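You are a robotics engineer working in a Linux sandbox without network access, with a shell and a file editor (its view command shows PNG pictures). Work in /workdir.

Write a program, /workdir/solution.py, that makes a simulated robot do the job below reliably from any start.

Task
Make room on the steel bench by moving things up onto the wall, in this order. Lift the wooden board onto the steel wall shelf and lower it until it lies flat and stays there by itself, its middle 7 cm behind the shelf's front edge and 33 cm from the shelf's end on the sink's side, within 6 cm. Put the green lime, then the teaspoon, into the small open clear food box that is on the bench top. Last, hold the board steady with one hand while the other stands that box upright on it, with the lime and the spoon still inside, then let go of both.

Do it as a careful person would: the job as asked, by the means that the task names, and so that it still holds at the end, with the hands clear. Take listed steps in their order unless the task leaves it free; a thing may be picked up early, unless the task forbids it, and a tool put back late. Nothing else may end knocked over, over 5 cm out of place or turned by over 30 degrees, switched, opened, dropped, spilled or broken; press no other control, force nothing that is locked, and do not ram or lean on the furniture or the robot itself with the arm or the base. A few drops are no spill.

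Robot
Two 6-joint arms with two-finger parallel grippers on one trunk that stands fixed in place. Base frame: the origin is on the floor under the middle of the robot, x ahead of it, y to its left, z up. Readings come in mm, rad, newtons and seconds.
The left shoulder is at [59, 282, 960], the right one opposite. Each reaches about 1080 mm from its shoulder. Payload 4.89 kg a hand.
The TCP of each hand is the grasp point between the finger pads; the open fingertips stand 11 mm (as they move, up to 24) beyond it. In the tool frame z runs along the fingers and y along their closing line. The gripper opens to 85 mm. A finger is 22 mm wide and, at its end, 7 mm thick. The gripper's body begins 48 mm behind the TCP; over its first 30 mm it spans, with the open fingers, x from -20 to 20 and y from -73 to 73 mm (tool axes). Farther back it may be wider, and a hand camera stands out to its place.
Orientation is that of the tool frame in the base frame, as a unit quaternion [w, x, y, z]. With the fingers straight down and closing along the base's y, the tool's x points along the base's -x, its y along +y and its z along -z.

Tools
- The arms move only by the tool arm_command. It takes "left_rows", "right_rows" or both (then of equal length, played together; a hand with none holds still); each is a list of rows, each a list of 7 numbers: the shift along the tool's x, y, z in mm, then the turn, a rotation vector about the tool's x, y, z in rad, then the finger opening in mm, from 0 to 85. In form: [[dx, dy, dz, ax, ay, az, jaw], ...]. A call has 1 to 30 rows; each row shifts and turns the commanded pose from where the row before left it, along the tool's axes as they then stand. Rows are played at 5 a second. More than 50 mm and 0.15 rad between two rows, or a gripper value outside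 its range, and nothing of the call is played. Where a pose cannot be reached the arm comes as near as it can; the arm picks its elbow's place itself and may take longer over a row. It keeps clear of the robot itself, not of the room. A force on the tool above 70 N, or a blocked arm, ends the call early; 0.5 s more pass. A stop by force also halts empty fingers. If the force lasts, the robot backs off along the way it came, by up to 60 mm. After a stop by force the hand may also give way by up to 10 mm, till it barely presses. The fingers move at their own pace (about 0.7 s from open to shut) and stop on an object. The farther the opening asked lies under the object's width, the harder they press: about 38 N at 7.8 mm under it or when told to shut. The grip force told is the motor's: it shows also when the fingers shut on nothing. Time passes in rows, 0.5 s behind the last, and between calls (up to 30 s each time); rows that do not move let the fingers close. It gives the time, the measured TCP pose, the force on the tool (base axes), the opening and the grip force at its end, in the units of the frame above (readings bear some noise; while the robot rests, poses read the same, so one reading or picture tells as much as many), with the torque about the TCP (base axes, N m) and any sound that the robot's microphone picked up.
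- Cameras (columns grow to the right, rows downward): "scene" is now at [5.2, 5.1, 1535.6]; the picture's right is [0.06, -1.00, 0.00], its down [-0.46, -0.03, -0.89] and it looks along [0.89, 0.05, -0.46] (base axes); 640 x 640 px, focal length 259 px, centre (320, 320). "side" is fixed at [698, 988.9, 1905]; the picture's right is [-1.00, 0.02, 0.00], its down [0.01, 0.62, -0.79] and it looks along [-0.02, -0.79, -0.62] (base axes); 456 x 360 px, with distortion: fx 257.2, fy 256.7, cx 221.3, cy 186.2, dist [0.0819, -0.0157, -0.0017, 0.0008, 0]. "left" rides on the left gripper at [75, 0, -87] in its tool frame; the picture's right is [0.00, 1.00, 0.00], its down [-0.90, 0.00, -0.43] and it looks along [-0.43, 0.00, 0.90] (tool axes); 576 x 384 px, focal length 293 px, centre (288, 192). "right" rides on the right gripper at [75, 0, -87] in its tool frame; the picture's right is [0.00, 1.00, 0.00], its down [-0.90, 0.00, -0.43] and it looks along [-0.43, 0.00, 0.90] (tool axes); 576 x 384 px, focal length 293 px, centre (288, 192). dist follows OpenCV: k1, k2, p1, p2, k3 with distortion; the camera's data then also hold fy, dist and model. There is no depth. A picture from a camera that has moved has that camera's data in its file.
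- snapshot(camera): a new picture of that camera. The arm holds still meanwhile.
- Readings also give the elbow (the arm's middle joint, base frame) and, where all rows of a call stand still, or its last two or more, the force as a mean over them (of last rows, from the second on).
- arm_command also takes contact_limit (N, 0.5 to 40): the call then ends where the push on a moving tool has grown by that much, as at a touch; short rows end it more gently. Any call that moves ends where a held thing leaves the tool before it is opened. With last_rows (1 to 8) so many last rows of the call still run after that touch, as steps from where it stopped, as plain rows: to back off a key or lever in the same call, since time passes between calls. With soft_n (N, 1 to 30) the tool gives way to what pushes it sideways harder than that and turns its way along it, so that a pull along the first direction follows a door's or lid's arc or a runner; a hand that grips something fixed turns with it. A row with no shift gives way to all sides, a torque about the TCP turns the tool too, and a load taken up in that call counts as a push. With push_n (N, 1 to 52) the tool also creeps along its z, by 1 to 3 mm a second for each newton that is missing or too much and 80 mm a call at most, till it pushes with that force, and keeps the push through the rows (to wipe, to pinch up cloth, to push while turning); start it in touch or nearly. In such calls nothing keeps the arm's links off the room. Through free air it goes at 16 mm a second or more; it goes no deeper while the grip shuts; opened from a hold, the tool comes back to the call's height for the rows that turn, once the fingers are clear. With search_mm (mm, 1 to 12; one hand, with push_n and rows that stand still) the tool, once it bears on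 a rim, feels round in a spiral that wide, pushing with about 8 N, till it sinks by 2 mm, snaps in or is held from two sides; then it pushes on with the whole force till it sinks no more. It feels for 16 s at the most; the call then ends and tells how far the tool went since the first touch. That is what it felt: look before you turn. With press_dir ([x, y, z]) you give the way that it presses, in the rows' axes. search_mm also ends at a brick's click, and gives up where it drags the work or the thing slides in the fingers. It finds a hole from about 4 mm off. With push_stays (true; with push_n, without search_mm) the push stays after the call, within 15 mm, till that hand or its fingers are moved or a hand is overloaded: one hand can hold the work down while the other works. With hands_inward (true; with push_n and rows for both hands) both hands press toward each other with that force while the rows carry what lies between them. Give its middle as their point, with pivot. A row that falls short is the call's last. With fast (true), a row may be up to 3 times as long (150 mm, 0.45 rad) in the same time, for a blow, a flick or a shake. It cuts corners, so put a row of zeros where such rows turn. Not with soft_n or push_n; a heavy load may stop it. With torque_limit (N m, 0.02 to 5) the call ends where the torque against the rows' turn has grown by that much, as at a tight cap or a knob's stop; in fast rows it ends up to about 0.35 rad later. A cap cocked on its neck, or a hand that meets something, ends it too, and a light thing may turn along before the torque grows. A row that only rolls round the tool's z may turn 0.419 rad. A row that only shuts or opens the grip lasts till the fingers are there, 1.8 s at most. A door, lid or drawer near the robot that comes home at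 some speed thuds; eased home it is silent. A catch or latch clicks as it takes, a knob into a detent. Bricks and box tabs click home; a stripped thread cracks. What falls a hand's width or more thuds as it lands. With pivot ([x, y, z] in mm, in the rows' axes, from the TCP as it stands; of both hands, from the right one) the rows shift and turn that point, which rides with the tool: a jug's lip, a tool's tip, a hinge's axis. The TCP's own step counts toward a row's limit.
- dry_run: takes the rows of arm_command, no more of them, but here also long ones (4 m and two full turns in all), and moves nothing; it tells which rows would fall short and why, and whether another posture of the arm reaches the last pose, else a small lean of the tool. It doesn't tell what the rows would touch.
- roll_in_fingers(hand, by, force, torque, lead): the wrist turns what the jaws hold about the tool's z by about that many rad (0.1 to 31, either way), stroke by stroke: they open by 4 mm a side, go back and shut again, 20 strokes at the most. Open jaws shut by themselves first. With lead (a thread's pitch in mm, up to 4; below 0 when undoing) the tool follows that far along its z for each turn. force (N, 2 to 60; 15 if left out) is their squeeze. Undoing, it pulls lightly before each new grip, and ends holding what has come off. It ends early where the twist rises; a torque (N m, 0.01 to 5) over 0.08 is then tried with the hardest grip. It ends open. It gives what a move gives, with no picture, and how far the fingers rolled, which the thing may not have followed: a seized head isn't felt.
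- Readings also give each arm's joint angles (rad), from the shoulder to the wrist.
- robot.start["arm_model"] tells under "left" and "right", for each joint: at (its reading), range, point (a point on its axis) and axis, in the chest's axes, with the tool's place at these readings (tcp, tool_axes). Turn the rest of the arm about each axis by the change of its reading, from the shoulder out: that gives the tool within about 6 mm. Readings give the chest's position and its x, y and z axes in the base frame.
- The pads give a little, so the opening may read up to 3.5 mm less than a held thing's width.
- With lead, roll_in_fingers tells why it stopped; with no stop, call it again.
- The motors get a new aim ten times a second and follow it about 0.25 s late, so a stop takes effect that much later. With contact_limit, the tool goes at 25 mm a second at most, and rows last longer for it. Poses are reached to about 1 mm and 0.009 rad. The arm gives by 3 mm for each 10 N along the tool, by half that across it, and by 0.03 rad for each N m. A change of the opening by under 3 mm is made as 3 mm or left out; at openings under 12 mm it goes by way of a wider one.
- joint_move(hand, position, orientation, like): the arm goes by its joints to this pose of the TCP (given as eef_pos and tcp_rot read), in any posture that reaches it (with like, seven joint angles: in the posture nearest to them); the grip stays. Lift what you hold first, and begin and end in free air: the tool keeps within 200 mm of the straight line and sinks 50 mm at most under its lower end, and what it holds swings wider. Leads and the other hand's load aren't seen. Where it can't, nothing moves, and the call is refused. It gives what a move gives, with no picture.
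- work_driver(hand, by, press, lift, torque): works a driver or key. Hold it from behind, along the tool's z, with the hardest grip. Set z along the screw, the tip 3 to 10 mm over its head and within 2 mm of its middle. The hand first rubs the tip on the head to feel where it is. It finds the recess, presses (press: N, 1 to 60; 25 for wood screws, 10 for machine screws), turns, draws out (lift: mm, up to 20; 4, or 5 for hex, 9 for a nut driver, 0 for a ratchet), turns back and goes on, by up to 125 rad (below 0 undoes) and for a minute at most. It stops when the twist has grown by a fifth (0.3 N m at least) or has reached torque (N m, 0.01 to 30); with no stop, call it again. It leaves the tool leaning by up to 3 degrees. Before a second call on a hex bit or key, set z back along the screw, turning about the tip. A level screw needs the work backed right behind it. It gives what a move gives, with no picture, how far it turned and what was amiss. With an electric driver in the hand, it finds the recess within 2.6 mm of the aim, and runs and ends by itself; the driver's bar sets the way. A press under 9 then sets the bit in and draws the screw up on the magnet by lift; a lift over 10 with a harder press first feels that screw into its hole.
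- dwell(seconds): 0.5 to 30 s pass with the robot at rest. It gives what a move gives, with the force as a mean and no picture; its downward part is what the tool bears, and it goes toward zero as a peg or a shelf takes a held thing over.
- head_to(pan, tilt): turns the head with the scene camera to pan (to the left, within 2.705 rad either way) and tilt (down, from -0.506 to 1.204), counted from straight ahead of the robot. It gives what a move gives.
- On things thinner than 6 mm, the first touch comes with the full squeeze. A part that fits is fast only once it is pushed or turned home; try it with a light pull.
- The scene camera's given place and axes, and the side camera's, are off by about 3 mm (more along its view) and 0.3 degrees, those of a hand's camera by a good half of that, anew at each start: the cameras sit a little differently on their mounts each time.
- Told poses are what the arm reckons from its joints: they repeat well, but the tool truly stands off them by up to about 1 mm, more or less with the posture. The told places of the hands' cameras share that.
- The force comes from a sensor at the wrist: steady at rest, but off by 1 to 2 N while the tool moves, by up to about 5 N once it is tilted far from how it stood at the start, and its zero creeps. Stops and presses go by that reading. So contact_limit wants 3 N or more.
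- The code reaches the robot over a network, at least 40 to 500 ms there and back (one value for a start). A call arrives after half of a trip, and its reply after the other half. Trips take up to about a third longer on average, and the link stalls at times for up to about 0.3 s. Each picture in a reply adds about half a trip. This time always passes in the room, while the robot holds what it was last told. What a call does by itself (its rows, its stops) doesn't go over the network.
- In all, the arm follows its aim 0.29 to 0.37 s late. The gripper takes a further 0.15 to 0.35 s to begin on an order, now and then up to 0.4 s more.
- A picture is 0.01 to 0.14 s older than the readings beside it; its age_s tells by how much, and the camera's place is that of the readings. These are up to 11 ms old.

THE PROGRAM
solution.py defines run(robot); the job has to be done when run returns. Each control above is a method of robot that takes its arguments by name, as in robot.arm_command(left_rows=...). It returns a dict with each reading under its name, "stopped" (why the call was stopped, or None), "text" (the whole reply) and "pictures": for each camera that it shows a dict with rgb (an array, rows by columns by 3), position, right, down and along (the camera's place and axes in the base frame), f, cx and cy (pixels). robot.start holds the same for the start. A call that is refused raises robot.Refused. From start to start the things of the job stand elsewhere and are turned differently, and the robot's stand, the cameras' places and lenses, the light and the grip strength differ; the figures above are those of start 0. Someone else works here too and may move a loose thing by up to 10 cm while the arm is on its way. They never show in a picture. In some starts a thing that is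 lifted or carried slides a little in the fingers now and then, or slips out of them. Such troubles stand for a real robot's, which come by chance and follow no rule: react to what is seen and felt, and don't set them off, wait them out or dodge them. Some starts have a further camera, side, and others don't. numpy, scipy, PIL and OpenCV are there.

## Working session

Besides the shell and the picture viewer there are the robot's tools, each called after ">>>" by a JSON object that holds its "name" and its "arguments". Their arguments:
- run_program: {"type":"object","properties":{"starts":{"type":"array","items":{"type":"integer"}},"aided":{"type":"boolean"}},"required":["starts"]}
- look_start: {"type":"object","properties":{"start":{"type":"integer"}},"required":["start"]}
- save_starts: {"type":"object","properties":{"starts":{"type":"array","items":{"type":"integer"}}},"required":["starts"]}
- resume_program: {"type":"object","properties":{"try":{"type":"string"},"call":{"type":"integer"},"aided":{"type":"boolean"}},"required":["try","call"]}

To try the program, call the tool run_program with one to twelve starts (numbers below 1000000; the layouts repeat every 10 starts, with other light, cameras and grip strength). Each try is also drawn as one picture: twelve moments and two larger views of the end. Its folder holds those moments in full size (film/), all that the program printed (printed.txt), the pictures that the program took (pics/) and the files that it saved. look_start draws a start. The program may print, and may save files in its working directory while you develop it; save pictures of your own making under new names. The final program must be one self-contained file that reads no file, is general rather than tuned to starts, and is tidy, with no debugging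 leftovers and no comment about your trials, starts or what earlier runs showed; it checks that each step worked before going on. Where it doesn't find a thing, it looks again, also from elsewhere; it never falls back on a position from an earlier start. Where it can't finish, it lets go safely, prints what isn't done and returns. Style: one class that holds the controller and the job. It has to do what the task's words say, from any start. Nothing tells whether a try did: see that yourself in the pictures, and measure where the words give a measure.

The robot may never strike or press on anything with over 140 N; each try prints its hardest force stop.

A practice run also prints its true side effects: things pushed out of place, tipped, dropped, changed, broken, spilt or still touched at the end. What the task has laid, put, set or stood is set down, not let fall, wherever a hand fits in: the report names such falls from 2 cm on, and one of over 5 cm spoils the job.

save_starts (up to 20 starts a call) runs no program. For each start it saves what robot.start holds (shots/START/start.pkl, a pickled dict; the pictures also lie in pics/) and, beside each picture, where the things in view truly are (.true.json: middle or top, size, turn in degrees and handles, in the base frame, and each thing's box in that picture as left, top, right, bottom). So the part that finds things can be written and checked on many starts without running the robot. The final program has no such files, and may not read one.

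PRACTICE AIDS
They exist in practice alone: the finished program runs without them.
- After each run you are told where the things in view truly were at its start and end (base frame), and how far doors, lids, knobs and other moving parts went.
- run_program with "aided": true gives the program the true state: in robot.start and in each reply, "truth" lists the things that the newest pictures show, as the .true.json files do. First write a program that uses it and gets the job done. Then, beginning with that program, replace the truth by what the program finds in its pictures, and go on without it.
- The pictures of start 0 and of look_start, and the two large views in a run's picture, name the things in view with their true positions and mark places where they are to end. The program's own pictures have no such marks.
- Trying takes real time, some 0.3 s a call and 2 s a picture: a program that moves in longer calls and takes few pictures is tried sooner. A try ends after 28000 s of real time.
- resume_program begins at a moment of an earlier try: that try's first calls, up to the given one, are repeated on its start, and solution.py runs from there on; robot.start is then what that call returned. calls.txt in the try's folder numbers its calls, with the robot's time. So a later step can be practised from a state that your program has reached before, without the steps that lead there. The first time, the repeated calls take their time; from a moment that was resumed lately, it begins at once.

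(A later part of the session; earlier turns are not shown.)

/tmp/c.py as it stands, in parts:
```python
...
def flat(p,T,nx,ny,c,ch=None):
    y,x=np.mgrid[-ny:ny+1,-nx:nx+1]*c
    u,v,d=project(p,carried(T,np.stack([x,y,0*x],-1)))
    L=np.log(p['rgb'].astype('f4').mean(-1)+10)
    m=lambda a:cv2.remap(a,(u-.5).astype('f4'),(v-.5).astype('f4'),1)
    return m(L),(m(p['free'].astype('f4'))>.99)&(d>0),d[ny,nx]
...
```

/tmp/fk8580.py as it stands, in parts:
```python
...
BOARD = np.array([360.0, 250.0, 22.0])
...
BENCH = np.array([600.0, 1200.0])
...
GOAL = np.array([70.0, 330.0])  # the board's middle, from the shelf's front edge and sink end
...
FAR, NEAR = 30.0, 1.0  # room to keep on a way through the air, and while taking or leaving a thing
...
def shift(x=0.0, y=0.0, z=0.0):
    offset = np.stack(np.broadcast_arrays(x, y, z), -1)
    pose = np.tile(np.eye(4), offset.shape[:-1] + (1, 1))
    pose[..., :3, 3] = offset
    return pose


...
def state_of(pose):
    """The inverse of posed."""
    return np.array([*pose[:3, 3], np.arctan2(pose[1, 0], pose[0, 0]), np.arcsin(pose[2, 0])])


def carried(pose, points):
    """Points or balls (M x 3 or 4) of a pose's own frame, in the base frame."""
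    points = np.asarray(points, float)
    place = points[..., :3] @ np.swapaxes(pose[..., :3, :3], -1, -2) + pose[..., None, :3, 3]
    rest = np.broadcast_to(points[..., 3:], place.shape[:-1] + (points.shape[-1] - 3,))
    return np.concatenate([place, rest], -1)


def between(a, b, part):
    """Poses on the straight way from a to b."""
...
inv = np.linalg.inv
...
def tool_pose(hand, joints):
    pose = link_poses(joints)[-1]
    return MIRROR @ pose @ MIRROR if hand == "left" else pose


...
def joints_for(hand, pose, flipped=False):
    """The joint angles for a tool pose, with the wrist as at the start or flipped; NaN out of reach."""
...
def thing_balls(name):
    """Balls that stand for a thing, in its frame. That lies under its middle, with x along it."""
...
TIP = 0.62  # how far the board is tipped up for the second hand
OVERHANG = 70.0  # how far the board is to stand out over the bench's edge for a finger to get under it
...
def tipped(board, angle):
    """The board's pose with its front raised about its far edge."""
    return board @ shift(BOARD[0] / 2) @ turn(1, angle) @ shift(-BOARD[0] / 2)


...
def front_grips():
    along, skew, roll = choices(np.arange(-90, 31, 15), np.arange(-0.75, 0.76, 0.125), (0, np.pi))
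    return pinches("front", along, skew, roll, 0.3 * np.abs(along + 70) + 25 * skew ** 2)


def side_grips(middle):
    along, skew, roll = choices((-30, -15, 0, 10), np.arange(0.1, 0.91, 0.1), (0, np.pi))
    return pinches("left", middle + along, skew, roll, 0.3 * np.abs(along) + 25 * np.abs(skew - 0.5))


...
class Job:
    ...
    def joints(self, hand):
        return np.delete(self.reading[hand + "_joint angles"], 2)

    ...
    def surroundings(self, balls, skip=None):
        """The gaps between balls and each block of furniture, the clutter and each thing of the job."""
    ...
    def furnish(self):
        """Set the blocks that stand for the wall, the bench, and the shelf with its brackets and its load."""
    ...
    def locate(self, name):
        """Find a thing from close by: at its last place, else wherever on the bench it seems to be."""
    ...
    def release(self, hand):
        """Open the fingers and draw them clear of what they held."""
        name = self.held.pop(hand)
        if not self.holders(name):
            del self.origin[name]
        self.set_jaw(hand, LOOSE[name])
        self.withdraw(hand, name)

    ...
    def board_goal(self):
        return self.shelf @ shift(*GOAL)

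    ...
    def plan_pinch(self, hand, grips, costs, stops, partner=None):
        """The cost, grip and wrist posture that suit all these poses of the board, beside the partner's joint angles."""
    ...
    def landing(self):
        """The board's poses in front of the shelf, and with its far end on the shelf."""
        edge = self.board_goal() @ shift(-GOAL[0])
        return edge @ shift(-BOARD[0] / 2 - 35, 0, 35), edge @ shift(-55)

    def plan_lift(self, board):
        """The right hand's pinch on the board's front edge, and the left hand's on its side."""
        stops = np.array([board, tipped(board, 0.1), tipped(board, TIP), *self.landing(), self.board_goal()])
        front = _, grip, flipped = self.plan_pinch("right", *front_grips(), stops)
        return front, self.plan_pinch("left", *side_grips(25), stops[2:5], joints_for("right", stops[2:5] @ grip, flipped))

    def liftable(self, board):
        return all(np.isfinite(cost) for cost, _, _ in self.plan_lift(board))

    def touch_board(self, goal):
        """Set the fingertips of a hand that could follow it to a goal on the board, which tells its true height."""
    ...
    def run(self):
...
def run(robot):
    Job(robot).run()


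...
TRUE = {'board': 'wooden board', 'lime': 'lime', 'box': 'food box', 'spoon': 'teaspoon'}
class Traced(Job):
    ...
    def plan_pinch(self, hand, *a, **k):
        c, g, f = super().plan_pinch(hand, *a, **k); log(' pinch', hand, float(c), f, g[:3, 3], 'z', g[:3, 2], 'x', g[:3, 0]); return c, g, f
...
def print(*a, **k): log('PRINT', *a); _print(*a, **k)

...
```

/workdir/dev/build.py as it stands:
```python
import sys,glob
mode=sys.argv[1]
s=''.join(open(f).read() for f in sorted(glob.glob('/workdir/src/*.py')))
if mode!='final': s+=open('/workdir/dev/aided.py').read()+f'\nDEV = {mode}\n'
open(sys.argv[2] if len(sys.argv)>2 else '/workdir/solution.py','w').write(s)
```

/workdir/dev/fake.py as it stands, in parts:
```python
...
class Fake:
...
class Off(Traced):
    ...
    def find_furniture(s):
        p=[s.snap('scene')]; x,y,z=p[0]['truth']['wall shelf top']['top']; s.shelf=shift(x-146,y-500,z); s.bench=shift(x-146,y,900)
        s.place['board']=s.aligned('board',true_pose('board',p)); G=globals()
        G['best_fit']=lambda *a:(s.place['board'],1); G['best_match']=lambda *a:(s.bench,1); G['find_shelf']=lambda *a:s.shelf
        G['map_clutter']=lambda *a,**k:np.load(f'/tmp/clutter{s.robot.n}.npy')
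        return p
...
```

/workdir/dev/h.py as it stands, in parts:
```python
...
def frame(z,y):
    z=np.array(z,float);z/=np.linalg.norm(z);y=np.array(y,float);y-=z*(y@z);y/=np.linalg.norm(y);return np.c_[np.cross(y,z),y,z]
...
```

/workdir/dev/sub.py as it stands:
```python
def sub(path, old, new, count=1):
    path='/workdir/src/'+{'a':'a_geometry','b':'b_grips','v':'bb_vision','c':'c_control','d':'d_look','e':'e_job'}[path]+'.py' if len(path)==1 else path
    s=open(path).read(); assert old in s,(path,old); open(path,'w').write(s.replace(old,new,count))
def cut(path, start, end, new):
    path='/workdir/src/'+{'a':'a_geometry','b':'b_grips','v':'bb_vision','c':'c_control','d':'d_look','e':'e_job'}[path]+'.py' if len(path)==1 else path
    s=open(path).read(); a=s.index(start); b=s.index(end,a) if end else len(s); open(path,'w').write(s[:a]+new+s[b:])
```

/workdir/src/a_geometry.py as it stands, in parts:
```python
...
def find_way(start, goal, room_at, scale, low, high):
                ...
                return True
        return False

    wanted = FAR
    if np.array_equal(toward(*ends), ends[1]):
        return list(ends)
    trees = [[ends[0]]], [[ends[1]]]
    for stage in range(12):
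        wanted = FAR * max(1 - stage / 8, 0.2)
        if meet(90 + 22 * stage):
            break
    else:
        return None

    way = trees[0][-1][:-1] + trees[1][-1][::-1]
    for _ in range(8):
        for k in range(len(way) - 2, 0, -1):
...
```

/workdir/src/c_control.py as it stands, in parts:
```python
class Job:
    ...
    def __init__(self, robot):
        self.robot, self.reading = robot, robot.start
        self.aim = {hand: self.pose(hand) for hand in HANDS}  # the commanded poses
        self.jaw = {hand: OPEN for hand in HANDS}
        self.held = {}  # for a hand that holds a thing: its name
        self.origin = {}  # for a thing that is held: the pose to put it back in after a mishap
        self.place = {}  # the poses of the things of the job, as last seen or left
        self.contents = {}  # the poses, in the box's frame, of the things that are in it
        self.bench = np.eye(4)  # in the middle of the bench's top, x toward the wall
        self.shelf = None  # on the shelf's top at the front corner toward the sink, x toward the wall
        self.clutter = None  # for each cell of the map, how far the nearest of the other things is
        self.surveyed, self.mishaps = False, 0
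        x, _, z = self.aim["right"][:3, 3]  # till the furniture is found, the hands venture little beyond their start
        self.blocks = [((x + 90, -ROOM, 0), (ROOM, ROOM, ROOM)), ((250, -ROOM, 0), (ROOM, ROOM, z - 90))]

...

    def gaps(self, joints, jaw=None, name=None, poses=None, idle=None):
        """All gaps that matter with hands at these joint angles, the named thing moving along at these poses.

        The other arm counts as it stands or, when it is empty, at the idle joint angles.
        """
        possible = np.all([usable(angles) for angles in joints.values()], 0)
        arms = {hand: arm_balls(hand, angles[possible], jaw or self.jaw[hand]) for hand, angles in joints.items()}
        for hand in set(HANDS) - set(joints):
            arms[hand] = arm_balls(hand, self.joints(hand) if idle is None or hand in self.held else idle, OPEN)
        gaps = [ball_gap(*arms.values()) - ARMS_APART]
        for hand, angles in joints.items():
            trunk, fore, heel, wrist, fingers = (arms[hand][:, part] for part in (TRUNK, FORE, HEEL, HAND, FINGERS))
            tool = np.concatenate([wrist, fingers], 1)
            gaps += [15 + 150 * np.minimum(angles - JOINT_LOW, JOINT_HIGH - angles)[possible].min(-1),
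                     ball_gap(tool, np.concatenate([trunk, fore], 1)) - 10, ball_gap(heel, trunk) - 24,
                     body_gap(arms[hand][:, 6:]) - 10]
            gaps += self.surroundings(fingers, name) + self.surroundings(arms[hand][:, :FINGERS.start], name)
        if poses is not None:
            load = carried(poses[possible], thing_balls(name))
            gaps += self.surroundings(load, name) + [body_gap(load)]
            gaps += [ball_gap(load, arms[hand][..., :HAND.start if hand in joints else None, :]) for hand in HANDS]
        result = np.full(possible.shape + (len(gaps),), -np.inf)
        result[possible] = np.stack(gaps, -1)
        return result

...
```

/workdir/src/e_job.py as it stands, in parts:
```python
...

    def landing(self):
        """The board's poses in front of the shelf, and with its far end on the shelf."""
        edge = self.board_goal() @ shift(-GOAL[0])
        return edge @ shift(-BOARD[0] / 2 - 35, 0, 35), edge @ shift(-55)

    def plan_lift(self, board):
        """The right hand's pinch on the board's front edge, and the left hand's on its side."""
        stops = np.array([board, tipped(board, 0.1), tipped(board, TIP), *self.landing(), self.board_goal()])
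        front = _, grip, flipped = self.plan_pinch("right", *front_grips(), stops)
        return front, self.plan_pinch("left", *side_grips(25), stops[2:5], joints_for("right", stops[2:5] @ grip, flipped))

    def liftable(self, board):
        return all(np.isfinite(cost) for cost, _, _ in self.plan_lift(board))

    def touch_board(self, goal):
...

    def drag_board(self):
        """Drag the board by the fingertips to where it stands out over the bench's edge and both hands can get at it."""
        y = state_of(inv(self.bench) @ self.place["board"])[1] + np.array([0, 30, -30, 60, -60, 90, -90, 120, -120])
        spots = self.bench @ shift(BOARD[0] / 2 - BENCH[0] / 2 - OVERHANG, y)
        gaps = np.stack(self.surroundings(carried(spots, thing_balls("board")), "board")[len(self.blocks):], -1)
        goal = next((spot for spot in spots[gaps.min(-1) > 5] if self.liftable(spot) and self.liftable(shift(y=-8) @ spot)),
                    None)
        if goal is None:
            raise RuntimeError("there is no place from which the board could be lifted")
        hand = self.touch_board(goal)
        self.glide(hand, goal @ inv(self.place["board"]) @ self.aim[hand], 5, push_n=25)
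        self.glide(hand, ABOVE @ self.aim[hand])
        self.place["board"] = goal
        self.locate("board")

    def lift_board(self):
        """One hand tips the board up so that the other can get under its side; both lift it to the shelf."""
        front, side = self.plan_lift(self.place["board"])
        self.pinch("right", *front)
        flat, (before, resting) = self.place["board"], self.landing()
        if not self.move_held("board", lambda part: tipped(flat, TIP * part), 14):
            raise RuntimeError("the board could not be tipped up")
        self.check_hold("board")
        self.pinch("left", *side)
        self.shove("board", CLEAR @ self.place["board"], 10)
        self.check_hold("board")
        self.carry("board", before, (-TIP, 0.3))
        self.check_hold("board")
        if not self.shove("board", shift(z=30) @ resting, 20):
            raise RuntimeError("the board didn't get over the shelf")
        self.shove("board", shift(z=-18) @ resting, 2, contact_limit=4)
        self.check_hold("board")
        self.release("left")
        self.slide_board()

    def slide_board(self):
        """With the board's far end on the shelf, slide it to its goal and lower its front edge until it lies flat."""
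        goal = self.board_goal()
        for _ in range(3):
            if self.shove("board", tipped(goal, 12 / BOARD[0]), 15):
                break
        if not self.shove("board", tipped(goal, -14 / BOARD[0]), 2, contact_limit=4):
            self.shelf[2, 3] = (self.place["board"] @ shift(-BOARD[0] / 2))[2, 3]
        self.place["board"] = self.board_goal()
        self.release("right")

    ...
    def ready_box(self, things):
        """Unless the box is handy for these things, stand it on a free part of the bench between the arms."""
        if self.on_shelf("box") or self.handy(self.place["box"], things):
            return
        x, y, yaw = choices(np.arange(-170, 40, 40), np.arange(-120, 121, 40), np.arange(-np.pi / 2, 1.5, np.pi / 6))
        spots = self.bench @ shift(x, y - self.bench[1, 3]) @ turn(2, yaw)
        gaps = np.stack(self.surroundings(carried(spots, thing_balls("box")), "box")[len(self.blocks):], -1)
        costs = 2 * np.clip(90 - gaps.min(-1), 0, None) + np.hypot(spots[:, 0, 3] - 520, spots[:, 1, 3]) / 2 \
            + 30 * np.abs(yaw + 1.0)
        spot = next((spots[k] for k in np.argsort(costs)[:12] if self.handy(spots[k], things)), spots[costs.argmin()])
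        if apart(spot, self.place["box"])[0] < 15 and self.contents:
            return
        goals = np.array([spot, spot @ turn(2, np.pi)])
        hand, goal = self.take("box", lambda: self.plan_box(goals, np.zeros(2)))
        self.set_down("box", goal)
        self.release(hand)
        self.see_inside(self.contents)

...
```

```bash
cd /workdir; cat > /tmp/liftmap.py <<'E'
import sys,time
src=open('/workdir/dev/fake.py').read().split("if __name__")[0]
exec(src); SEED=0
os.makedirs('/tmp/fake/x',exist_ok=True); os.chdir('/tmp/fake/x')
globals()['log']=lambda *a:None
# layouts
for n in range(10):
    r=Fake(n); T={t['name']:t for t in r.truth}
    x,y,z=T['wall shelf top']['top']; sx,sy=x-146,y
    print(n,(round(sx),round(sy)),*[f"{k} ({T[v]['centre'][0]-sx:.0f},{T[v]['centre'][1]-sy:.0f},{T[v]['yaw']:.0f})" for k,v in TRUE.items()])
for sx,sy in [(550,-80),(550,-30),(550,20),(550,70),(550,170),(500,70),(500,170),(600,-80),(600,-30),(600,20),(650,-80),(700,-80),(900,-80),(900,20),(900,170),(850,170)]:
    r=Fake(0,(sx,sy)); j=Off(r); j.find_furniture(); j.furnish()
    out=[]
    t=time.time()
    for y in range(-400,301,50):
        spot=j.bench@shift(BOARD[0]/2-BENCH[0]/2-OVERHANG,y-sy)
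        j.place['board']=spot
        f,s=j.plan_lift(spot)
        out.append('  F ' if not np.isfinite(f[0]) else '  s ' if not np.isfinite(s[0]) else f'{f[0]+s[0]:4.0f}')
    print((sx,sy),' '.join(out),round(time.time()-t,1),flush=True)
E
OMP_NUM_THREADS=1 timeout 560 python /tmp/liftmap.py
```

```text
0 (850, 20) board (-190,-187,180) lime (-187,-410,-137) box (-175,49,-30) spoon (-199,503,-11)
1 (600, 70) board (-190,-187,180) lime (-193,-446,-113) box (-130,48,136) spoon (-179,451,-24)
2 (550, 70) board (-190,-187,180) lime (-3,-491,-88) box (-218,87,75) spoon (-144,390,-75)
3 (600, 120) board (-190,-187,180) lime (-214,-467,-73) box (-261,307,-80) spoon (-92,238,81)
4 (600, 70) board (-190,-187,180) lime (-40,-516,-57) box (-43,302,-177) spoon (-119,87,-129)
5 (600, 70) board (-190,-187,180) lime (-269,-575,79) box (-136,170,16) spoon (46,285,35)
6 (700, 70) board (-190,-187,180) lime (-202,-509,140) box (-225,211,64) spoon (-185,416,11)
7 (600, 70) board (-190,-187,180) lime (-34,-385,-45) box (-124,106,179) spoon (-110,401,-135)
8 (650, 70) board (-190,-187,180) lime (-202,-517,-2) box (-183,297,-146) spoon (43,257,26)
9 (800, -30) board (-190,-187,180) lime (56,-401,59) box (-174,213,37) spoon (-186,463,53)
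(550, -80)   F    F    F    F    F    F    F    F    F    F    F    F    F    F    F  3.2
(550, -30)   F    F    F    F    F    F    F    F    F    F    F    F    F    F    F  3.3
(550, 20)   F    F    F    F    F   177  101  125  129   F    F    F    F    F    F  3.7
(550, 70)   F    F    F    F    F    F   152   93   74  110   F    F    F    F    F  3.8
(550, 170)   F    F    F    F    F    F    F    F   187  124   s   145   F    F    F  3.7
(500, 70)   F    F    F    F    F    F    F    F    F    F    F    F    F    F    F  3.1
(500, 170)   F    F    F    F    F    F    F    F    F    F    F    F    F    F    F  3.1
(600, -80)   F    F    F    F    F    F    F    F    F    F    F    F    F    F    F  2.9
(600, -30)   F    F    F    F    F    81   80   82   F    F    F    F    F    F    F  3.2
(600, 20)   F    F    F    F    F    87   67   67   71  109   F    F    F    F    F  3.4
(650, -80)   F    F    F    F    83   F    F    F    F    F    F    F    F    F    F  3.6
(700, -80)   F    F    F    81   72   78   81   92   F    F    F    F    F    F    F  4.4
(900, -80)   53   52   52   52   52   52   52   52   47   35   29   27   27   27   27 5.6
(900, 20)   53   53   51   51   51   51   51   51   46   34   28   26   26   26   26 5.7
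(900, 170)   F    56   52   53   53   51   51   51   46   34   28   26   26   26   26 4.7
(850, 170)   35   F    F    F    56   53   51   51   51   51   51   46   36   35   35 4.9
```

```bash
cd /workdir; cat > /tmp/liftmap2.py <<'E'
import sys,time
src=open('/workdir/dev/fake.py').read().split("if __name__")[0]
exec(src); SEED=0
os.makedirs('/tmp/fake/x',exist_ok=True); os.chdir('/tmp/fake/x')
globals()['log']=lambda *a:None
for sx,sy in [(550,-80),(550,-30),(500,70),(500,170),(600,-80),(650,-80),(550,170)]:
  r=Fake(0,(sx,sy)); j=Off(r); j.find_furniture(); j.furnish()
  base=j.landing()
  g,c=front_grips()
  print((sx,sy),'goal alone',j.plan_pinch('right',g,c,j.board_goal()[None])[0], 'landing',[round(min(999,j.plan_pinch('right',g,c,b[None])[0])) for b in base])
  for dy in (0,70,140,-100):
    j.landing=lambda: tuple(shift(y=dy)@b for b in base)
    out=[]
    for y in range(-400,301,50):
        spot=j.bench@shift(BOARD[0]/2-BENCH[0]/2-OVERHANG,y-sy)
        j.place['board']=spot
        f,s=j.plan_lift(spot)
        out.append('  F ' if not np.isfinite(f[0]) else '  s ' if not np.isfinite(s[0]) else f'{f[0]+s[0]:4.0f}')
    print('  ',f'{dy:5d}',' '.join(out),flush=True)
E
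OMP_NUM_THREADS=1 timeout 560 python /tmp/liftmap2.py
```

```text
(550, -80) goal alone 3.0625 landing [999, 19]
       0   F    F    F    F    F    F    F    F    F    F    F    F    F    F    F 
      70   F    F    F    F    F    F    F    F    F    F    F    F    F    F    F 
     140   F    F    F    F    F    F    F    F    F    F    F    F    F    F    F 
    -100   F    F    F    F    F    F    F    F    F    F    F    F    F    F    F 
(550, -30) goal alone 1.5 landing [999, 2]
       0   F    F    F    F    F    F    F    F    F    F    F    F    F    F    F 
      70   F    F    F    F    F    F    F    F    F    F    F    F    F    F    F 
     140   F    F    F    F    F    F    F    F    F    F    F    F    F    F    F 
    -100   F    F    F    F    F    F    F    F    F    F    F    F    F    F    F 
(500, 70) goal alone 1.5 landing [999, 3]
       0   F    F    F    F    F    F    F    F    F    F    F    F    F    F    F 
      70   F    F    F    F    F    F    F    F    F    F    F    F    F    F    F 
     140   F    F    F    F    F    F    F    F    F    F    F    F    F    F    F 
    -100   F    F    F    F    F    F    F    F    F    F    F    F    F    F    F 
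(500, 170) goal alone 1.9536344213742673 landing [999, 8]
       0   F    F    F    F    F    F    F    F    F    F    F    F    F    F    F 
      70   F    F    F    F    F    F    F    F    F    F    F    F    F    F    F 
     140   F    F    F    F    F    F    F    F    F    F    F    F    F    F    F 
    -100   F    F    F    F    F    F    F    F    F    F    F    F    F    F    F 
(600, -80) goal alone 1.5 landing [999, 5]
       0   F    F    F    F    F    F    F    F    F    F    F    F    F    F    F 
      70   F    F    F    F    F    81   75   77   F    F    F    F    F    F    F 
     140   F    F    F    F    F    F    68   63   64   65   F    F    F    F    F 
    -100   F    F    F    F    F    F    F    F    F    F    F    F    F    F    F 
(650, -80) goal alone 1.5 landing [43, 3]
       0   F    F    F    F    83   F    F    F    F    F    F    F    F    F    F 
      70   F    F    F    F   120   71   71   72   83   F    F    F    F    F    F 
     140   F    F    F    F    F    F    56   51   52   59   76   79  118   99   F 
    -100   F    F    F    F    F    F    F    F    F    F    F    F    F    F    F 
(550, 170) goal alone 1.5 landing [36, 5]
       0   F    F    F    F    F    F    F    F   187  124   s   145   F    F    F 
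      70   F    F    F    F    F    F    F    F    F    F    F    F    F    F    F 
     140   F    F    F    F    F    F    F    F    F    F    F    F    F    F    F 
    -100   F    F    F    F    F    F   152   93   74  110   F    F    F    F    F 
```

```bash
cd /workdir; cp -r src /tmp/src_022; python - <<'E'
exec(open('dev/sub.py').read())
sub('c','''        self.surveyed, self.mishaps = False, 0
''','''        self.aside = 0  # how far beside its goal the board is brought onto the shelf, where the arms need that
        self.surveyed, self.mishaps = False, 0
''')
cut('e','    def landing(self):','    def liftable','''    def landing(self):
        """The board's poses in front of the shelf, with its far end on the shelf, and lying on it."""
        lying = self.board_goal() @ shift(y=self.aside)
        edge = lying @ shift(-GOAL[0])
        return edge @ shift(-BOARD[0] / 2 - 35, 0, 35), edge @ shift(-55), lying

    def plan_lift(self, board):
        """The right hand's pinch on the board's front edge, and the left hand's on its side."""
        stops = np.array([board, tipped(board, 0.1), tipped(board, TIP), *self.landing()])
        front = _, grip, flipped = self.plan_pinch("right", *front_grips(), stops)
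        partner = joints_for("right", stops[2:5] @ grip, flipped)
        return front, self.plan_pinch("left", *side_grips(25), stops[2:5], partner)

''')
cut('e','    def drag_board(self):','        hand = self.touch_board(goal)','''    def lifting_place(self):
        """A free place close by where the board stands out over the bench's edge and both hands can get at it."""
        y = state_of(inv(self.bench) @ self.place["board"])[1] + np.array(sorted(range(-180, 181, 30), key=abs))
        spots = self.bench @ shift(BOARD[0] / 2 - BENCH[0] / 2 - OVERHANG, y)
        for self.aside in (0, 50, -50, 100, -100, 150):
            for spot in spots:
                way = between(self.place["board"], spot, (0.5, 1))
                if self.room_among_things("board", way).min() > 5 and self.liftable(spot) \\
                        and self.liftable(shift(y=-8) @ spot):
                    return spot
        raise RuntimeError("there is no place from which the board could be lifted")

    def drag_board(self):
        """Drag the board by the fingertips to where it can be lifted."""
        goal = self.lifting_place()
''')
sub('e','flat, (before, resting) = self.place["board"], self.landing()','flat, (before, resting, lying) = self.place["board"], self.landing()')
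sub('e','''        self.release("left")
        self.slide_board()

    def slide_board(self):
        """With the board's far end on the shelf, slide it to its goal and lower its front edge until it lies flat."""
        goal = self.board_goal()
''','''        self.release("left")
        self.slide_board(lying)

    def slide_board(self, goal):
        """With the board's far end on the shelf, slide it to a goal and lower its front edge until it lies flat."""
''')
sub('e','''        self.place["board"] = self.board_goal()
        self.release("right")''','''        self.place["board"] = shift(z=self.shelf[2, 3] - goal[2, 3]) @ goal
        self.release("right")''')
sub('e','''            self.slide_board()
            self.locate("board")''','''            self.slide_board(self.board_goal())
            self.locate("board")''')
sub('c','''    def gaps(self, joints,''','''    def room_among_things(self, name, poses):
        """For each pose of a thing, its least gap to the clutter and the other things of the job."""
        return np.min(self.surroundings(carried(poses, thing_balls(name)), name)[len(self.blocks):], 0)

    def gaps(self, joints,''')
sub('e','''        gaps = np.stack(self.surroundings(carried(spots, thing_balls("box")), "box")[len(self.blocks):], -1)
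        costs = 2 * np.clip(90 - gaps.min(-1), 0, None) + np.hypot(spots[:, 0, 3] - 520, spots[:, 1, 3]) / 2 \\
            + 30 * np.abs(yaw + 1.0)
''','''        costs = 2 * np.clip(90 - self.room_among_things("box", spots), 0, None) + 30 * np.abs(yaw + 1.0) \\
            + np.hypot(spots[:, 0, 3] - 520, spots[:, 1, 3]) / 2
''')
E
python -c "print(sorted(range(-180, 181, 30), key=abs))"
export OMP_NUM_THREADS=1
(python dev/fake.py 9,550,-30 1,550,20 0,600,-80 8,650,-80 > /tmp/o1.txt 2>&1 & SEED=1 python dev/fake.py 2 2,550,-80 7,550,170 > /tmp/o2.txt 2>&1; wait; cat /tmp/o1.txt /tmp/o2.txt | uniq -c)
```

```text
[0, -30, 30, -60, 60, -90, 90, -120, 120, -150, 150, -180, 180]
Still running in the background as job /tmp/bash_jobs.1000/b5bb4153b1cf (pid 9093).
```

```bash
cat /tmp/o1.txt /tmp/o2.txt | uniq -c; ps aux | grep fake.py | head; ls -la /tmp/fake | tail -8
```

```text
      1 Done.
      1 2 ok clock 614.4 cpu 69.5 takes 3 mishaps 0 views 32 jumps 0 missed 0
     14 Mishap: there is no place from which the board could be lifted.
      1 Not done: lay the board in its place on the shelf; put the lime into the box; put the teaspoon into the box; stand the box on the board.
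      1 2,550,-80 ok clock 377.9 cpu 177.4 takes 0 mishaps 14 views 70 jumps 0 missed 0
      1 Done.
      1 7,550,170 ok clock 699.0 cpu 65.3 takes 4 mishaps 0 views 30 jumps 0 missed 0
agent     9122  0.0  0.0   4320  2672 ?        S    20:14   0:00 grep fake.py
-rw-r--r--  1 agent agent  32722 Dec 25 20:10 log7,550,170.txt
-rw-r--r--  1 agent agent  29623 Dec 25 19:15 log7.txt
-rw-r--r--  1 agent agent  28419 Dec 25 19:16 log8.txt
-rw-r--r--  1 agent agent  45781 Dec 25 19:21 log9,550,-30.txt
-rw-r--r--  1 agent agent  27704 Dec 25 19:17 log9.txt
drwxr-xr-x  2 agent agent   4096 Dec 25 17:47 x
drwxr-xr-x  2 agent agent   4096 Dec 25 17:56 x3
drwxr-xr-x  2 agent agent   4096 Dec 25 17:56 x4
```

```bash
grep -v '^   t\|^ pinch\|^view' /tmp/fake/9099/log.txt | cut -c1-200 | tail -40; wc -l /tmp/fake/9099/log.txt
```

```text
make_room right
make_room right
make_room right
make_room right
make_room right
make_room right
make_room right
make_room right
make_room right
make_room right
make_room right
make_room right
make_room right
make_room right
make_room right
make_room right
make_room right
make_room right
PRINT Mishap: the board isn't to be seen.
let_go
take_stock
locate board
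make_room right
make_room right
make_room right
make_room right
make_room right
make_room right
make_room right
make_room right
make_room right
make_room right
make_room right
make_room right
make_room right
make_room right
make_room right
make_room right
make_room right
make_room right
302 /tmp/fake/9099/log.txt
```

```bash
grep -v '^view' /tmp/fake/9099/log.txt | cut -c1-230 | sed -n 40,125p; pkill -f dev/fake.py
```

```text
   t163.5 n10    left p[ 450.  236. 1279.] q[ 0.04 -0.39  1.68  1.68  1.44 -1.18] F[0.0, 0.0, 0.0] M[0.0, 0.0, 0.0] w85.0 g0.1
   t167.4 n16    left p[ 559.  157. 1183.] q[ 0.24 -0.13  1.81  2.23  1.56 -2.22] F[0.0, 0.0, 0.0] M[0.0, 0.0, 0.0] w85.0 g0.1
   t169.7 n8    left p[ 553.  200. 1105.] q[ 0.26 -0.07  1.88  2.2   1.78 -2.67] F[0.0, 0.0, 0.0] M[0.0, 0.0, 0.0] w85.0 g0.1
   t172.4 n10    left p[ 416.  171. 1062.] q[ 0.31 -0.15  1.91  1.74  1.6  -2.11] F[0.0, 0.0, 0.0] M[0.0, 0.0, 0.0] w85.0 g0.1
   t176.9 n19    left p[ 383.  424. 1237.] q[ 0.13 -0.49  1.96  1.66  2.42 -1.44] F[0.0, 0.0, 0.0] M[0.0, 0.0, 0.0] w85.0 g0.1
   t181.4 n19    left p[ 473.  668. 1429.] q[-0.5  -0.15  1.31  1.72  2.25 -0.96] F[0.0, 0.0, 0.0] M[0.0, 0.0, 0.0] w85.0 g0.1
   t189.0 n31    left p[ 673.  600. 1072.] q[-0.65  0.66  0.88  0.9   1.18  0.48] F[0.0, 0.0, 0.0] M[0.0, 0.0, 0.0] w85.0 g0.1
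 pinch right inf False [-164.82 -104.15   11.  ] z [ 0.73 -0.68  0.  ] x [-0.68 -0.73  0.  ]
 pinch left inf False [-2.02 95.25 11.  ] z [ 0.1 -1.   0. ] x [ 1.   0.1 -0. ]
drag_board
 pinch right inf False [-164.82 -104.15   11.  ] z [ 0.73 -0.68  0.  ] x [-0.68 -0.73  0.  ]
 pinch left inf False [-2.02 95.25 11.  ] z [ 0.1 -1.   0. ] x [ 1.   0.1 -0. ]
 pinch right inf False [-164.82 -104.15   11.  ] z [ 0.73 -0.68  0.  ] x [-0.68 -0.73  0.  ]
 pinch left inf False [-2.02 95.25 11.  ] z [ 0.1 -1.   0. ] x [ 1.   0.1 -0. ]
 pinch right inf False [-164.82 -104.15   11.  ] z [ 0.73 -0.68  0.  ] x [-0.68 -0.73  0.  ]
 pinch left inf False [-2.02 95.25 11.  ] z [ 0.1 -1.   0. ] x [ 1.   0.1 -0. ]
 pinch right inf False [-164.82 -104.15   11.  ] z [ 0.73 -0.68  0.  ] x [-0.68 -0.73  0.  ]
 pinch left inf False [-2.02 95.25 11.  ] z [ 0.1 -1.   0. ] x [ 1.   0.1 -0. ]
 pinch right inf False [-164.82 -104.15   11.  ] z [ 0.73 -0.68  0.  ] x [-0.68 -0.73  0.  ]
 pinch left inf False [-2.02 95.25 11.  ] z [ 0.1 -1.   0. ] x [ 1.   0.1 -0. ]
 pinch right inf False [-164.82 -104.15   11.  ] z [ 0.73 -0.68  0.  ] x [-0.68 -0.73  0.  ]
 pinch left inf False [-2.02 95.25 11.  ] z [ 0.1 -1.   0. ] x [ 1.   0.1 -0. ]
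 pinch right inf False [-164.82 -104.15   11.  ] z [ 0.73 -0.68  0.  ] x [-0.68 -0.73  0.  ]
 pinch left inf False [-2.02 95.25 11.  ] z [ 0.1 -1.   0. ] x [ 1.   0.1 -0. ]
 pinch right inf False [-164.82 -104.15   11.  ] z [ 0.73 -0.68  0.  ] x [-0.68 -0.73  0.  ]
 pinch left inf False [-2.02 95.25 11.  ] z [ 0.1 -1.   0. ] x [ 1.   0.1 -0. ]
 pinch right inf False [-164.82 -104.15   11.  ] z [ 0.73 -0.68  0.  ] x [-0.68 -0.73  0.  ]
 pinch left inf False [-2.02 95.25 11.  ] z [ 0.1 -1.   0. ] x [ 1.   0.1 -0. ]
 pinch right inf False [-164.82 -104.15   11.  ] z [ 0.73 -0.68  0.  ] x [-0.68 -0.73  0.  ]
 pinch left inf False [-2.02 95.25 11.  ] z [ 0.1 -1.   0. ] x [ 1.   0.1 -0. ]
 pinch right inf False [-164.82 -104.15   11.  ] z [ 0.73 -0.68  0.  ] x [-0.68 -0.73  0.  ]
 pinch left inf False [-2.02 95.25 11.  ] z [ 0.1 -1.   0. ] x [ 1.   0.1 -0. ]
 pinch right inf False [-164.82 -104.15   11.  ] z [ 0.73 -0.68  0.  ] x [-0.68 -0.73  0.  ]
 pinch left inf False [-2.02 95.25 11.  ] z [ 0.1 -1.   0. ] x [ 1.   0.1 -0. ]
 pinch right inf False [-164.82 -104.15   11.  ] z [ 0.73 -0.68  0.  ] x [-0.68 -0.73  0.  ]
 pinch left inf False [-2.02 95.25 11.  ] z [ 0.1 -1.   0. ] x [ 1.   0.1 -0. ]
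 pinch right inf False [-164.82 -104.15   11.  ] z [ 0.73 -0.68  0.  ] x [-0.68 -0.73  0.  ]
 pinch left inf False [-2.02 95.25 11.  ] z [ 0.1 -1.   0. ] x [ 1.   0.1 -0. ]
 pinch right inf False [-164.82 -104.15   11.  ] z [ 0.73 -0.68  0.  ] x [-0.68 -0.73  0.  ]
 pinch left inf False [-2.02 95.25 11.  ] z [ 0.1 -1.   0. ] x [ 1.   0.1 -0. ]
 pinch right inf False [-164.82 -104.15   11.  ] z [ 0.73 -0.68  0.  ] x [-0.68 -0.73  0.  ]
 pinch left inf False [-2.02 95.25 11.  ] z [ 0.1 -1.   0. ] x [ 1.   0.1 -0. ]
 pinch right inf False [-164.82 -104.15   11.  ] z [ 0.73 -0.68  0.  ] x [-0.68 -0.73  0.  ]
 pinch left inf False [-2.02 95.25 11.  ] z [ 0.1 -1.   0. ] x [ 1.   0.1 -0. ]
 pinch right inf False [-164.82 -104.15   11.  ] z [ 0.73 -0.68  0.  ] x [-0.68 -0.73  0.  ]
 pinch left inf False [-2.02 95.25 11.  ] z [ 0.1 -1.   0. ] x [ 1.   0.1 -0. ]
 pinch right inf False [-164.82 -104.15   11.  ] z [ 0.73 -0.68  0.  ] x [-0.68 -0.73  0.  ]
 pinch left inf False [-2.02 95.25 11.  ] z [ 0.1 -1.   0. ] x [ 1.   0.1 -0. ]
 pinch right 100.45 True [-158.07   26.98   11.  ] z [0.88 0.48 0.  ] x [ 0.48 -0.88  0.  ]
 pinch left 26.11 False [  9.11 111.29  11.  ] z [ 0.72 -0.7   0.  ] x [ 0.7   0.72 -0.  ]
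 pinch right 108.79 True [-158.07   41.98   11.  ] z [0.88 0.48 0.  ] x [ 0.48 -0.88  0.  ]
 pinch left 36.85 False [  9.11 111.29  11.  ] z [ 0.72 -0.7   0.  ] x [ 0.7   0.72 -0.  ]
touch_board [ 360. -127.  900.    0.    0.]
 plan board 0.03 left False grip [ -0.   -0.  142.8] z [ 0.  0. -1.] x [-0. -1. -0.] goal [ 360. -127.  900.    0.    0.] cpu 0.12
   t190.9 n6    left p[ 673.  600. 1072.] q[-0.65  0.66  0.88  0.9   1.18  0.48] F[0.0, 0.0, 0.0] M[0.0, 0.0, 0.0] w52.0 g0.1
   t201.1 n44    left p[ 458.  547. 1591.] q[-0.42 -0.05  0.65  1.25  1.94 -2.25] F[0.0, 0.0, 0.0] M[0.0, 0.0, 0.0] w52.0 g0.1
   t209.7 n36    left p[ 502.  193. 1428.] q[0.1  0.14 0.65 0.89 1.37 0.85] F[0.0, 0.0, 0.0] M[0.0, 0.0, 0.0] w52.0 g0.1
   t212.6 n11    left p[ 450.   64. 1365.] q[0.34 0.23 0.71 0.84 1.28 1.69] F[0.0, 0.0, 0.0] M[0.0, 0.0, 0.0] w52.0 g0.1
   t214.1 n4    left p[ 438.   18. 1319.] q[0.46 0.27 0.78 0.9  1.32 1.84] F[0.0, 0.0, 0.0] M[0.0, 0.0, 0.0] w52.0 g0.1
   t217.8 n15    left p[ 360. -217. 1042.] q[0.94 0.5  1.2  1.7  1.57 2.51] F[0.0, 0.0, 0.0] M[0.0, 0.0, 0.0] w52.0 g0.1
   t218.9 n2    left p[ 360. -217. 1042.] q[0.94 0.5  1.2  1.7  1.57 2.51] F[0.0, 0.0, 0.0] M[0.0, 0.0, 0.0] w52.0 g0.1
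   t222.4 n14    left p[ 360. -217.  962.] q[0.94 0.54 1.34 1.88 1.57 2.51] F[0.0, 0.0, 0.0] M[0.0, 0.0, 0.0] w52.0 g0.1
   t223.5 n33 SHORT touch  left p[ 360. -217.  942.] q[0.94 0.56 1.37 1.93 1.57 2.51] F[0.0, 0.0, 0.0] M[0.0, 0.0, 0.0] w52.0 g0.1
   t230.0 n29    left p[ 360. -127.  943.] q[0.85 0.38 1.64 2.02 1.57 2.42] F[0.0, 0.0, 0.0] M[0.0, 0.0, 0.0] w52.0 g0.1
   t232.1 n7    left p[ 360. -127. 1033.] q[0.85 0.31 1.5  1.8  1.57 2.42] F[0.0, 0.0, 0.0] M[0.0, 0.0, 0.0] w52.0 g0.1
locate board
   t236.0 n16    left p[ 452.  129. 1178.] q[ 0.28 -0.09  1.58  1.51  1.42  1.13] F[0.0, 0.0, 0.0] M[0.0, 0.0, 0.0] w52.0 g0.1
   t240.5 n19    left p[ 357.  513. 1243.] q[-0.75 -0.45  1.65  1.2   1.57 -0.  ] F[0.0, 0.0, 0.0] M[0.0, 0.0, 0.0] w52.0 g0.1
make_room right
   t242.2 n5    right p[ 342. -528. 1243.] q[-0.83 -0.47  1.66  1.19  1.57 -0.08] F[0.0, 0.0, 0.0] M[0.0, 0.0, 0.0] w85.0 g0.1
make_room right
   t243.9 n5    right p[ 327. -543. 1243.] q[-0.91 -0.49  1.67  1.18  1.57 -0.16] F[0.0, 0.0, 0.0] M[0.0, 0.0, 0.0] w85.0 g0.1
make_room right
   t245.4 n4    right p[ 327. -558. 1243.] q[-0.94 -0.48  1.66  1.19  1.57 -0.19] F[0.0, 0.0, 0.0] M[0.0, 0.0, 0.0] w85.0 g0.1
make_room right
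   t246.5 n2    right p[ 327. -558. 1243.] q[-0.94 -0.48  1.66  1.19  1.57 -0.19] F[0.0, 0.0, 0.0] M[0.0, 0.0, 0.0] w85.0 g0.1
make_room right
   t247.6 n2    right p[ 327. -558. 1243.] q[-0.94 -0.48  1.66  1.19  1.57 -0.19] F[0.0, 0.0, 0.0] M[0.0, 0.0, 0.0] w85.0 g0.1
make_room right
   t248.7 n2    right p[ 327. -558. 1243.] q[-0.94 -0.48  1.66  1.19  1.57 -0.19] F[0.0, 0.0, 0.0] M[0.0, 0.0, 0.0] w85.0 g0.1
make_room right
   t249.8 n2    right p[ 327. -558. 1243.] q[-0.94 -0.48  1.66  1.19  1.57 -0.19] F[0.0, 0.0, 0.0] M[0.0, 0.0, 0.0] w85.0 g0.1
make_room right
   t250.9 n2    right p[ 327. -558. 1243.] q[-0.94 -0.48  1.66  1.19  1.57 -0.19] F[0.0, 0.0, 0.0] M[0.0, 0.0, 0.0] w85.0 g0.1
make_room right
   t252.0 n2    right p[ 327. -558. 1243.] q[-0.94 -0.48  1.66  1.19  1.57 -0.19] F[0.0, 0.0, 0.0] M[0.0, 0.0, 0.0] w85.0 g0.1
```

```bash
cd /workdir; python - <<'E'
exec(open('dev/sub.py').read())
sub('e','sorted(range(-180, 181, 30), key=abs)','sorted(range(180, -181, -30), key=abs)')
E
cat > /tmp/dbg.py <<'E'
import sys,time
src=open('/workdir/dev/fake.py').read().split("if __name__")[0]
exec(src); SEED=0
os.makedirs('/tmp/fake/x',exist_ok=True); os.chdir('/tmp/fake/x')
class Stop(BaseException): pass
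class D(Off):
    def make_room(s,hand):
        import inspect
        f=[f for f in inspect.stack() if f.function=='travel'][0]; goal=f.frame.f_locals['goal']
        print([f.function for f in inspect.stack()[:8]])
        q=s.joints(hand); print(hand,q.round(2),goal.round(2),tool_pose(hand,goal).round(2))
        line=np.linspace(q,goal,15); print(s.gaps({hand:line}).round().clip(-99,99).astype(int))
        raise Stop
r=Fake(9,(550,-30)); j=D(r)
try: j.run()
except Stop: pass
E
OMP_NUM_THREADS=1 timeout 560 python /tmp/dbg.py
```

```text
['make_room', 'travel', 'hand_view', 'look_at', 'locate', 'g', 'drag_board', 'g']
right [-0.75 -0.45  1.65  1.2   1.57 -0.  ] [ 0.47 -0.22  1.88  1.67  1.59  1.17] [[  -0.76    0.65    0.02  357.67]
 [   0.65    0.76   -0.01 -125.01]
 [  -0.02   -0.     -1.   1097.46]
 [   0.      0.      0.      1.  ]]
[[99 99 99 99 72 99 99 99 99 99 99 99 99 99 99 99 45 99 99 99 12 99 99 99 99]
 [99 99 99 99 74 99 99 99 99 99 99 99 99 99 99 99 53 99 99 99  8 99 99 99 99]
 [99 99 99 99 76 99 99 99 99 99 99 99 99 99 99 99 62 99 99 99  8 99 99 99 99]
 [99 99 99 99 80 99 99 99 99 99 99 99 99 99 99 99 71 99 99 99 12 99 99 99 99]
 [99 99 99 99 85 99 99 99 99 99 99 99 99 99 99 99 81 96 99 99 18 99 99 99 99]
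 [99 99 99 99 91 99 99 99 99 99 99 99 99 99 99 99 92 88 99 99 25 99 99 99 99]
 [99 99 99 99 98 99 99 99 99 99 99 99 99 99 99 99 99 82 99 99 34 99 99 99 99]
 [99 99 99 99 99 99 99 99 99 99 99 99 99 99 99 99 99 77 99 99 44 99 99 99 99]
 [99 99 99 99 99 99 99 99 99 99 99 99 99 99 99 99 99 76 99 99 55 99 99 99 99]
 [99 99 99 99 99 99 99 99 99 99 99 99 99 99 99 99 99 79 99 99 67 99 99 99 99]
 [99 99 99 99 99 99 99 99 99 99 99 99 99 99 99 99 99 85 99 99 79 99 99 99 99]
 [99 99 99 99 99 99 99 99 99 99 99 99 99 99 99 99 99 95 99 99 91 99 99 99 99]
 [99 99 99 99 99 99 99 99 99 99 99 99 99 99 99 99 99 99 99 99 99 99 99 99 99]
 [99 99 99 99 99 99 99 99 99 99 99 99 99 99 99 99 99 99 99 99 99 99 99 99 99]
 [99 99 99 99 99 99 99 99 99 99 99 99 99 99 99 99 99 99 99 99 99 99 99 99 99]]
```

```bash
cd /workdir; sed -i 's/line=np.linspace(q,goal,15); print(s.gaps({hand:line}).round().clip(-99,99).astype(int))/line=np.linspace(q,goal,60); print(s.gaps({hand:line}).min(-1).round(1)); print(state_of(s.place["board"]))/' /tmp/dbg.py; OMP_NUM_THREADS=1 timeout 560 python /tmp/dbg.py
```

```text
['make_room', 'travel', 'hand_view', 'look_at', 'locate', 'g', 'drag_board', 'g']
right [-0.75 -0.45  1.65  1.2   1.57 -0.  ] [ 0.47 -0.22  1.88  1.67  1.59  1.17] [[  -0.76    0.65    0.02  357.67]
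 [   0.65    0.76   -0.01 -125.01]
 [  -0.02   -0.     -1.   1097.46]
 [   0.      0.      0.      1.  ]]
[ 12.1  11.1  10.3   9.7   8.1   5.8   4.5   4.9   6.6   9.3  10.   10.6  11.5  12.5  13.6  14.9  16.3  17.8  19.4  21.2  23.   25.   27.   29.1  31.3  33.5  35.8  38.2  40.6  43.1  45.6  48.2  50.8
  53.4  56.1  58.8  61.5  64.2  67.   69.8  72.6  75.4  78.2  81.   83.8  86.7  89.5  92.3  95.2  98.  100.9 103.7 106.5 109.4 112.2 115.  117.8 118.  118.  118. ]
[ 360. -127.  900.    0.    0.]
```

```bash
cd /workdir; python - <<'E'
exec(open('dev/sub.py').read())
sub('a','wanted = FAR * max(1 - stage / 8, 0.2)','wanted = np.interp(stage, (0, 6.4, 8, 11), (FAR, 6, 6, 2))')
E
cat > dev/grid <<'E'
#!/bin/bash
# usage: dev/grid out case... ; case = seed:n,sx,sy
out=$1; shift; cd /workdir; export OMP_NUM_THREADS=1; : > $out
printf '%s\n' "$@" | xargs -P 2 -I{} bash -c 'c={}; r=$(SEED=${c%%:*} timeout 200 python dev/fake.py ${c##*:} 2>&1 | uniq | tail -4 | tr "\n" " "); echo "$c $r" >> '$out
E
chmod +x dev/grid
cases=$(python - <<'E'
import random
random.seed(1)
st=[(550,-30),(550,20),(550,120),(600,-80),(600,-30),(600,20),(600,170),(650,-80),(650,-30),(650,20),(650,120),(700,-30),(700,20),(700,120),(750,-30),(750,70),(750,120),(800,20),(800,70),(800,120),(850,-30),(850,70),(850,120),(900,20),(900,70),(750,20),(700,-80),(800,-80)]
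print(' '.join(f'{i+1}:{random.randrange(10)},{x},{y}' for i,(x,y) in enumerate(st)))
E
); nohup dev/grid /tmp/grid.txt $cases > /dev/null 2>&1 &
sleep 570; cat /tmp/grid.txt
```

```text
1:2,550,-30 Mishap: there is no place from which the board could be lifted. Not done: lay the board in its place on the shelf; put the lime into the box; put the teaspoon into the box; stand the box on the board. 2,550,-30 ok clock 557.3 cpu 157.3 takes 0 mishaps 14 views 70 jumps 0 missed 0 
2:9,550,20 
3:1,550,120 Done. 1,550,120 ok clock 789.0 cpu 63.6 takes 4 mishaps 0 views 34 jumps 0 missed 0 
4:4,600,-80 Done. 4,600,-80 ok clock 734.1 cpu 43.0 takes 4 mishaps 0 views 34 jumps 0 missed 0 
5:1,600,-30 Done. 1,600,-30 ok clock 632.5 cpu 48.8 takes 3 mishaps 0 views 29 jumps 0 missed 0 
6:7,600,20 Done. 7,600,20 ok clock 614.7 cpu 36.0 takes 4 mishaps 0 views 30 jumps 0 missed 0 
8:7,650,-80 Done. 7,650,-80 ok clock 575.1 cpu 28.5 takes 3 mishaps 0 views 30 jumps 0 missed 0 
7:7,600,170 Done. 7,600,170 ok clock 681.2 cpu 40.3 takes 4 mishaps 0 views 32 jumps 0 missed 0 
9:6,650,-30 Done. 6,650,-30 ok clock 718.4 cpu 31.4 takes 4 mishaps 0 views 32 jumps 0 missed 0 
10:3,650,20 Done. 3,650,20 ok clock 715.3 cpu 28.5 takes 4 mishaps 0 views 32 jumps 0 missed 0 
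12:7,700,-30 Done. 7,700,-30 ok clock 587.3 cpu 22.9 takes 3 mishaps 0 views 28 jumps 0 missed 0 
11:1,650,120 Done. 1,650,120 ok clock 704.2 cpu 42.1 takes 4 mishaps 0 views 32 jumps 0 missed 0 
13:0,700,20 Done. 0,700,20 ok clock 546.2 cpu 23.3 takes 3 mishaps 0 views 28 jumps 0 missed 0 
14:6,700,120 Done. 6,700,120 ok clock 691.2 cpu 36.8 takes 4 mishaps 0 views 32 jumps 0 missed 0 
15:6,750,-30 Done. 6,750,-30 ok clock 710.6 cpu 42.7 takes 4 mishaps 0 views 32 jumps 0 missed 0 
16:9,750,70 Done. 9,750,70 ok clock 690.2 cpu 35.5 takes 4 mishaps 0 views 30 jumps 0 missed 0 
17:0,750,120 Done. 0,750,120 ok clock 686.8 cpu 33.3 takes 4 mishaps 0 views 30 jumps 0 missed 0 
18:7,800,20 Done. 7,800,20 ok clock 650.9 cpu 30.0 takes 4 mishaps 0 views 30 jumps 0 missed 0 
19:4,800,70 Done. 4,800,70 ok clock 671.1 cpu 32.4 takes 4 mishaps 0 views 30 jumps 0 missed 0 
20:3,800,120 Done. 3,800,120 ok clock 681.9 cpu 28.4 takes 4 mishaps 0 views 30 jumps 0 missed 0 
21:9,850,-30 Done. 9,850,-30 ok clock 711.6 cpu 27.4 takes 4 mishaps 0 views 32 jumps 0 missed 0 
22:1,850,70 Done. 1,850,70 ok clock 676.2 cpu 26.8 takes 4 mishaps 0 views 30 jumps 0 missed 0 
23:5,850,120 Done. 5,850,120 ok clock 671.2 cpu 27.0 takes 4 mishaps 0 views 30 jumps 0 missed 0 
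```

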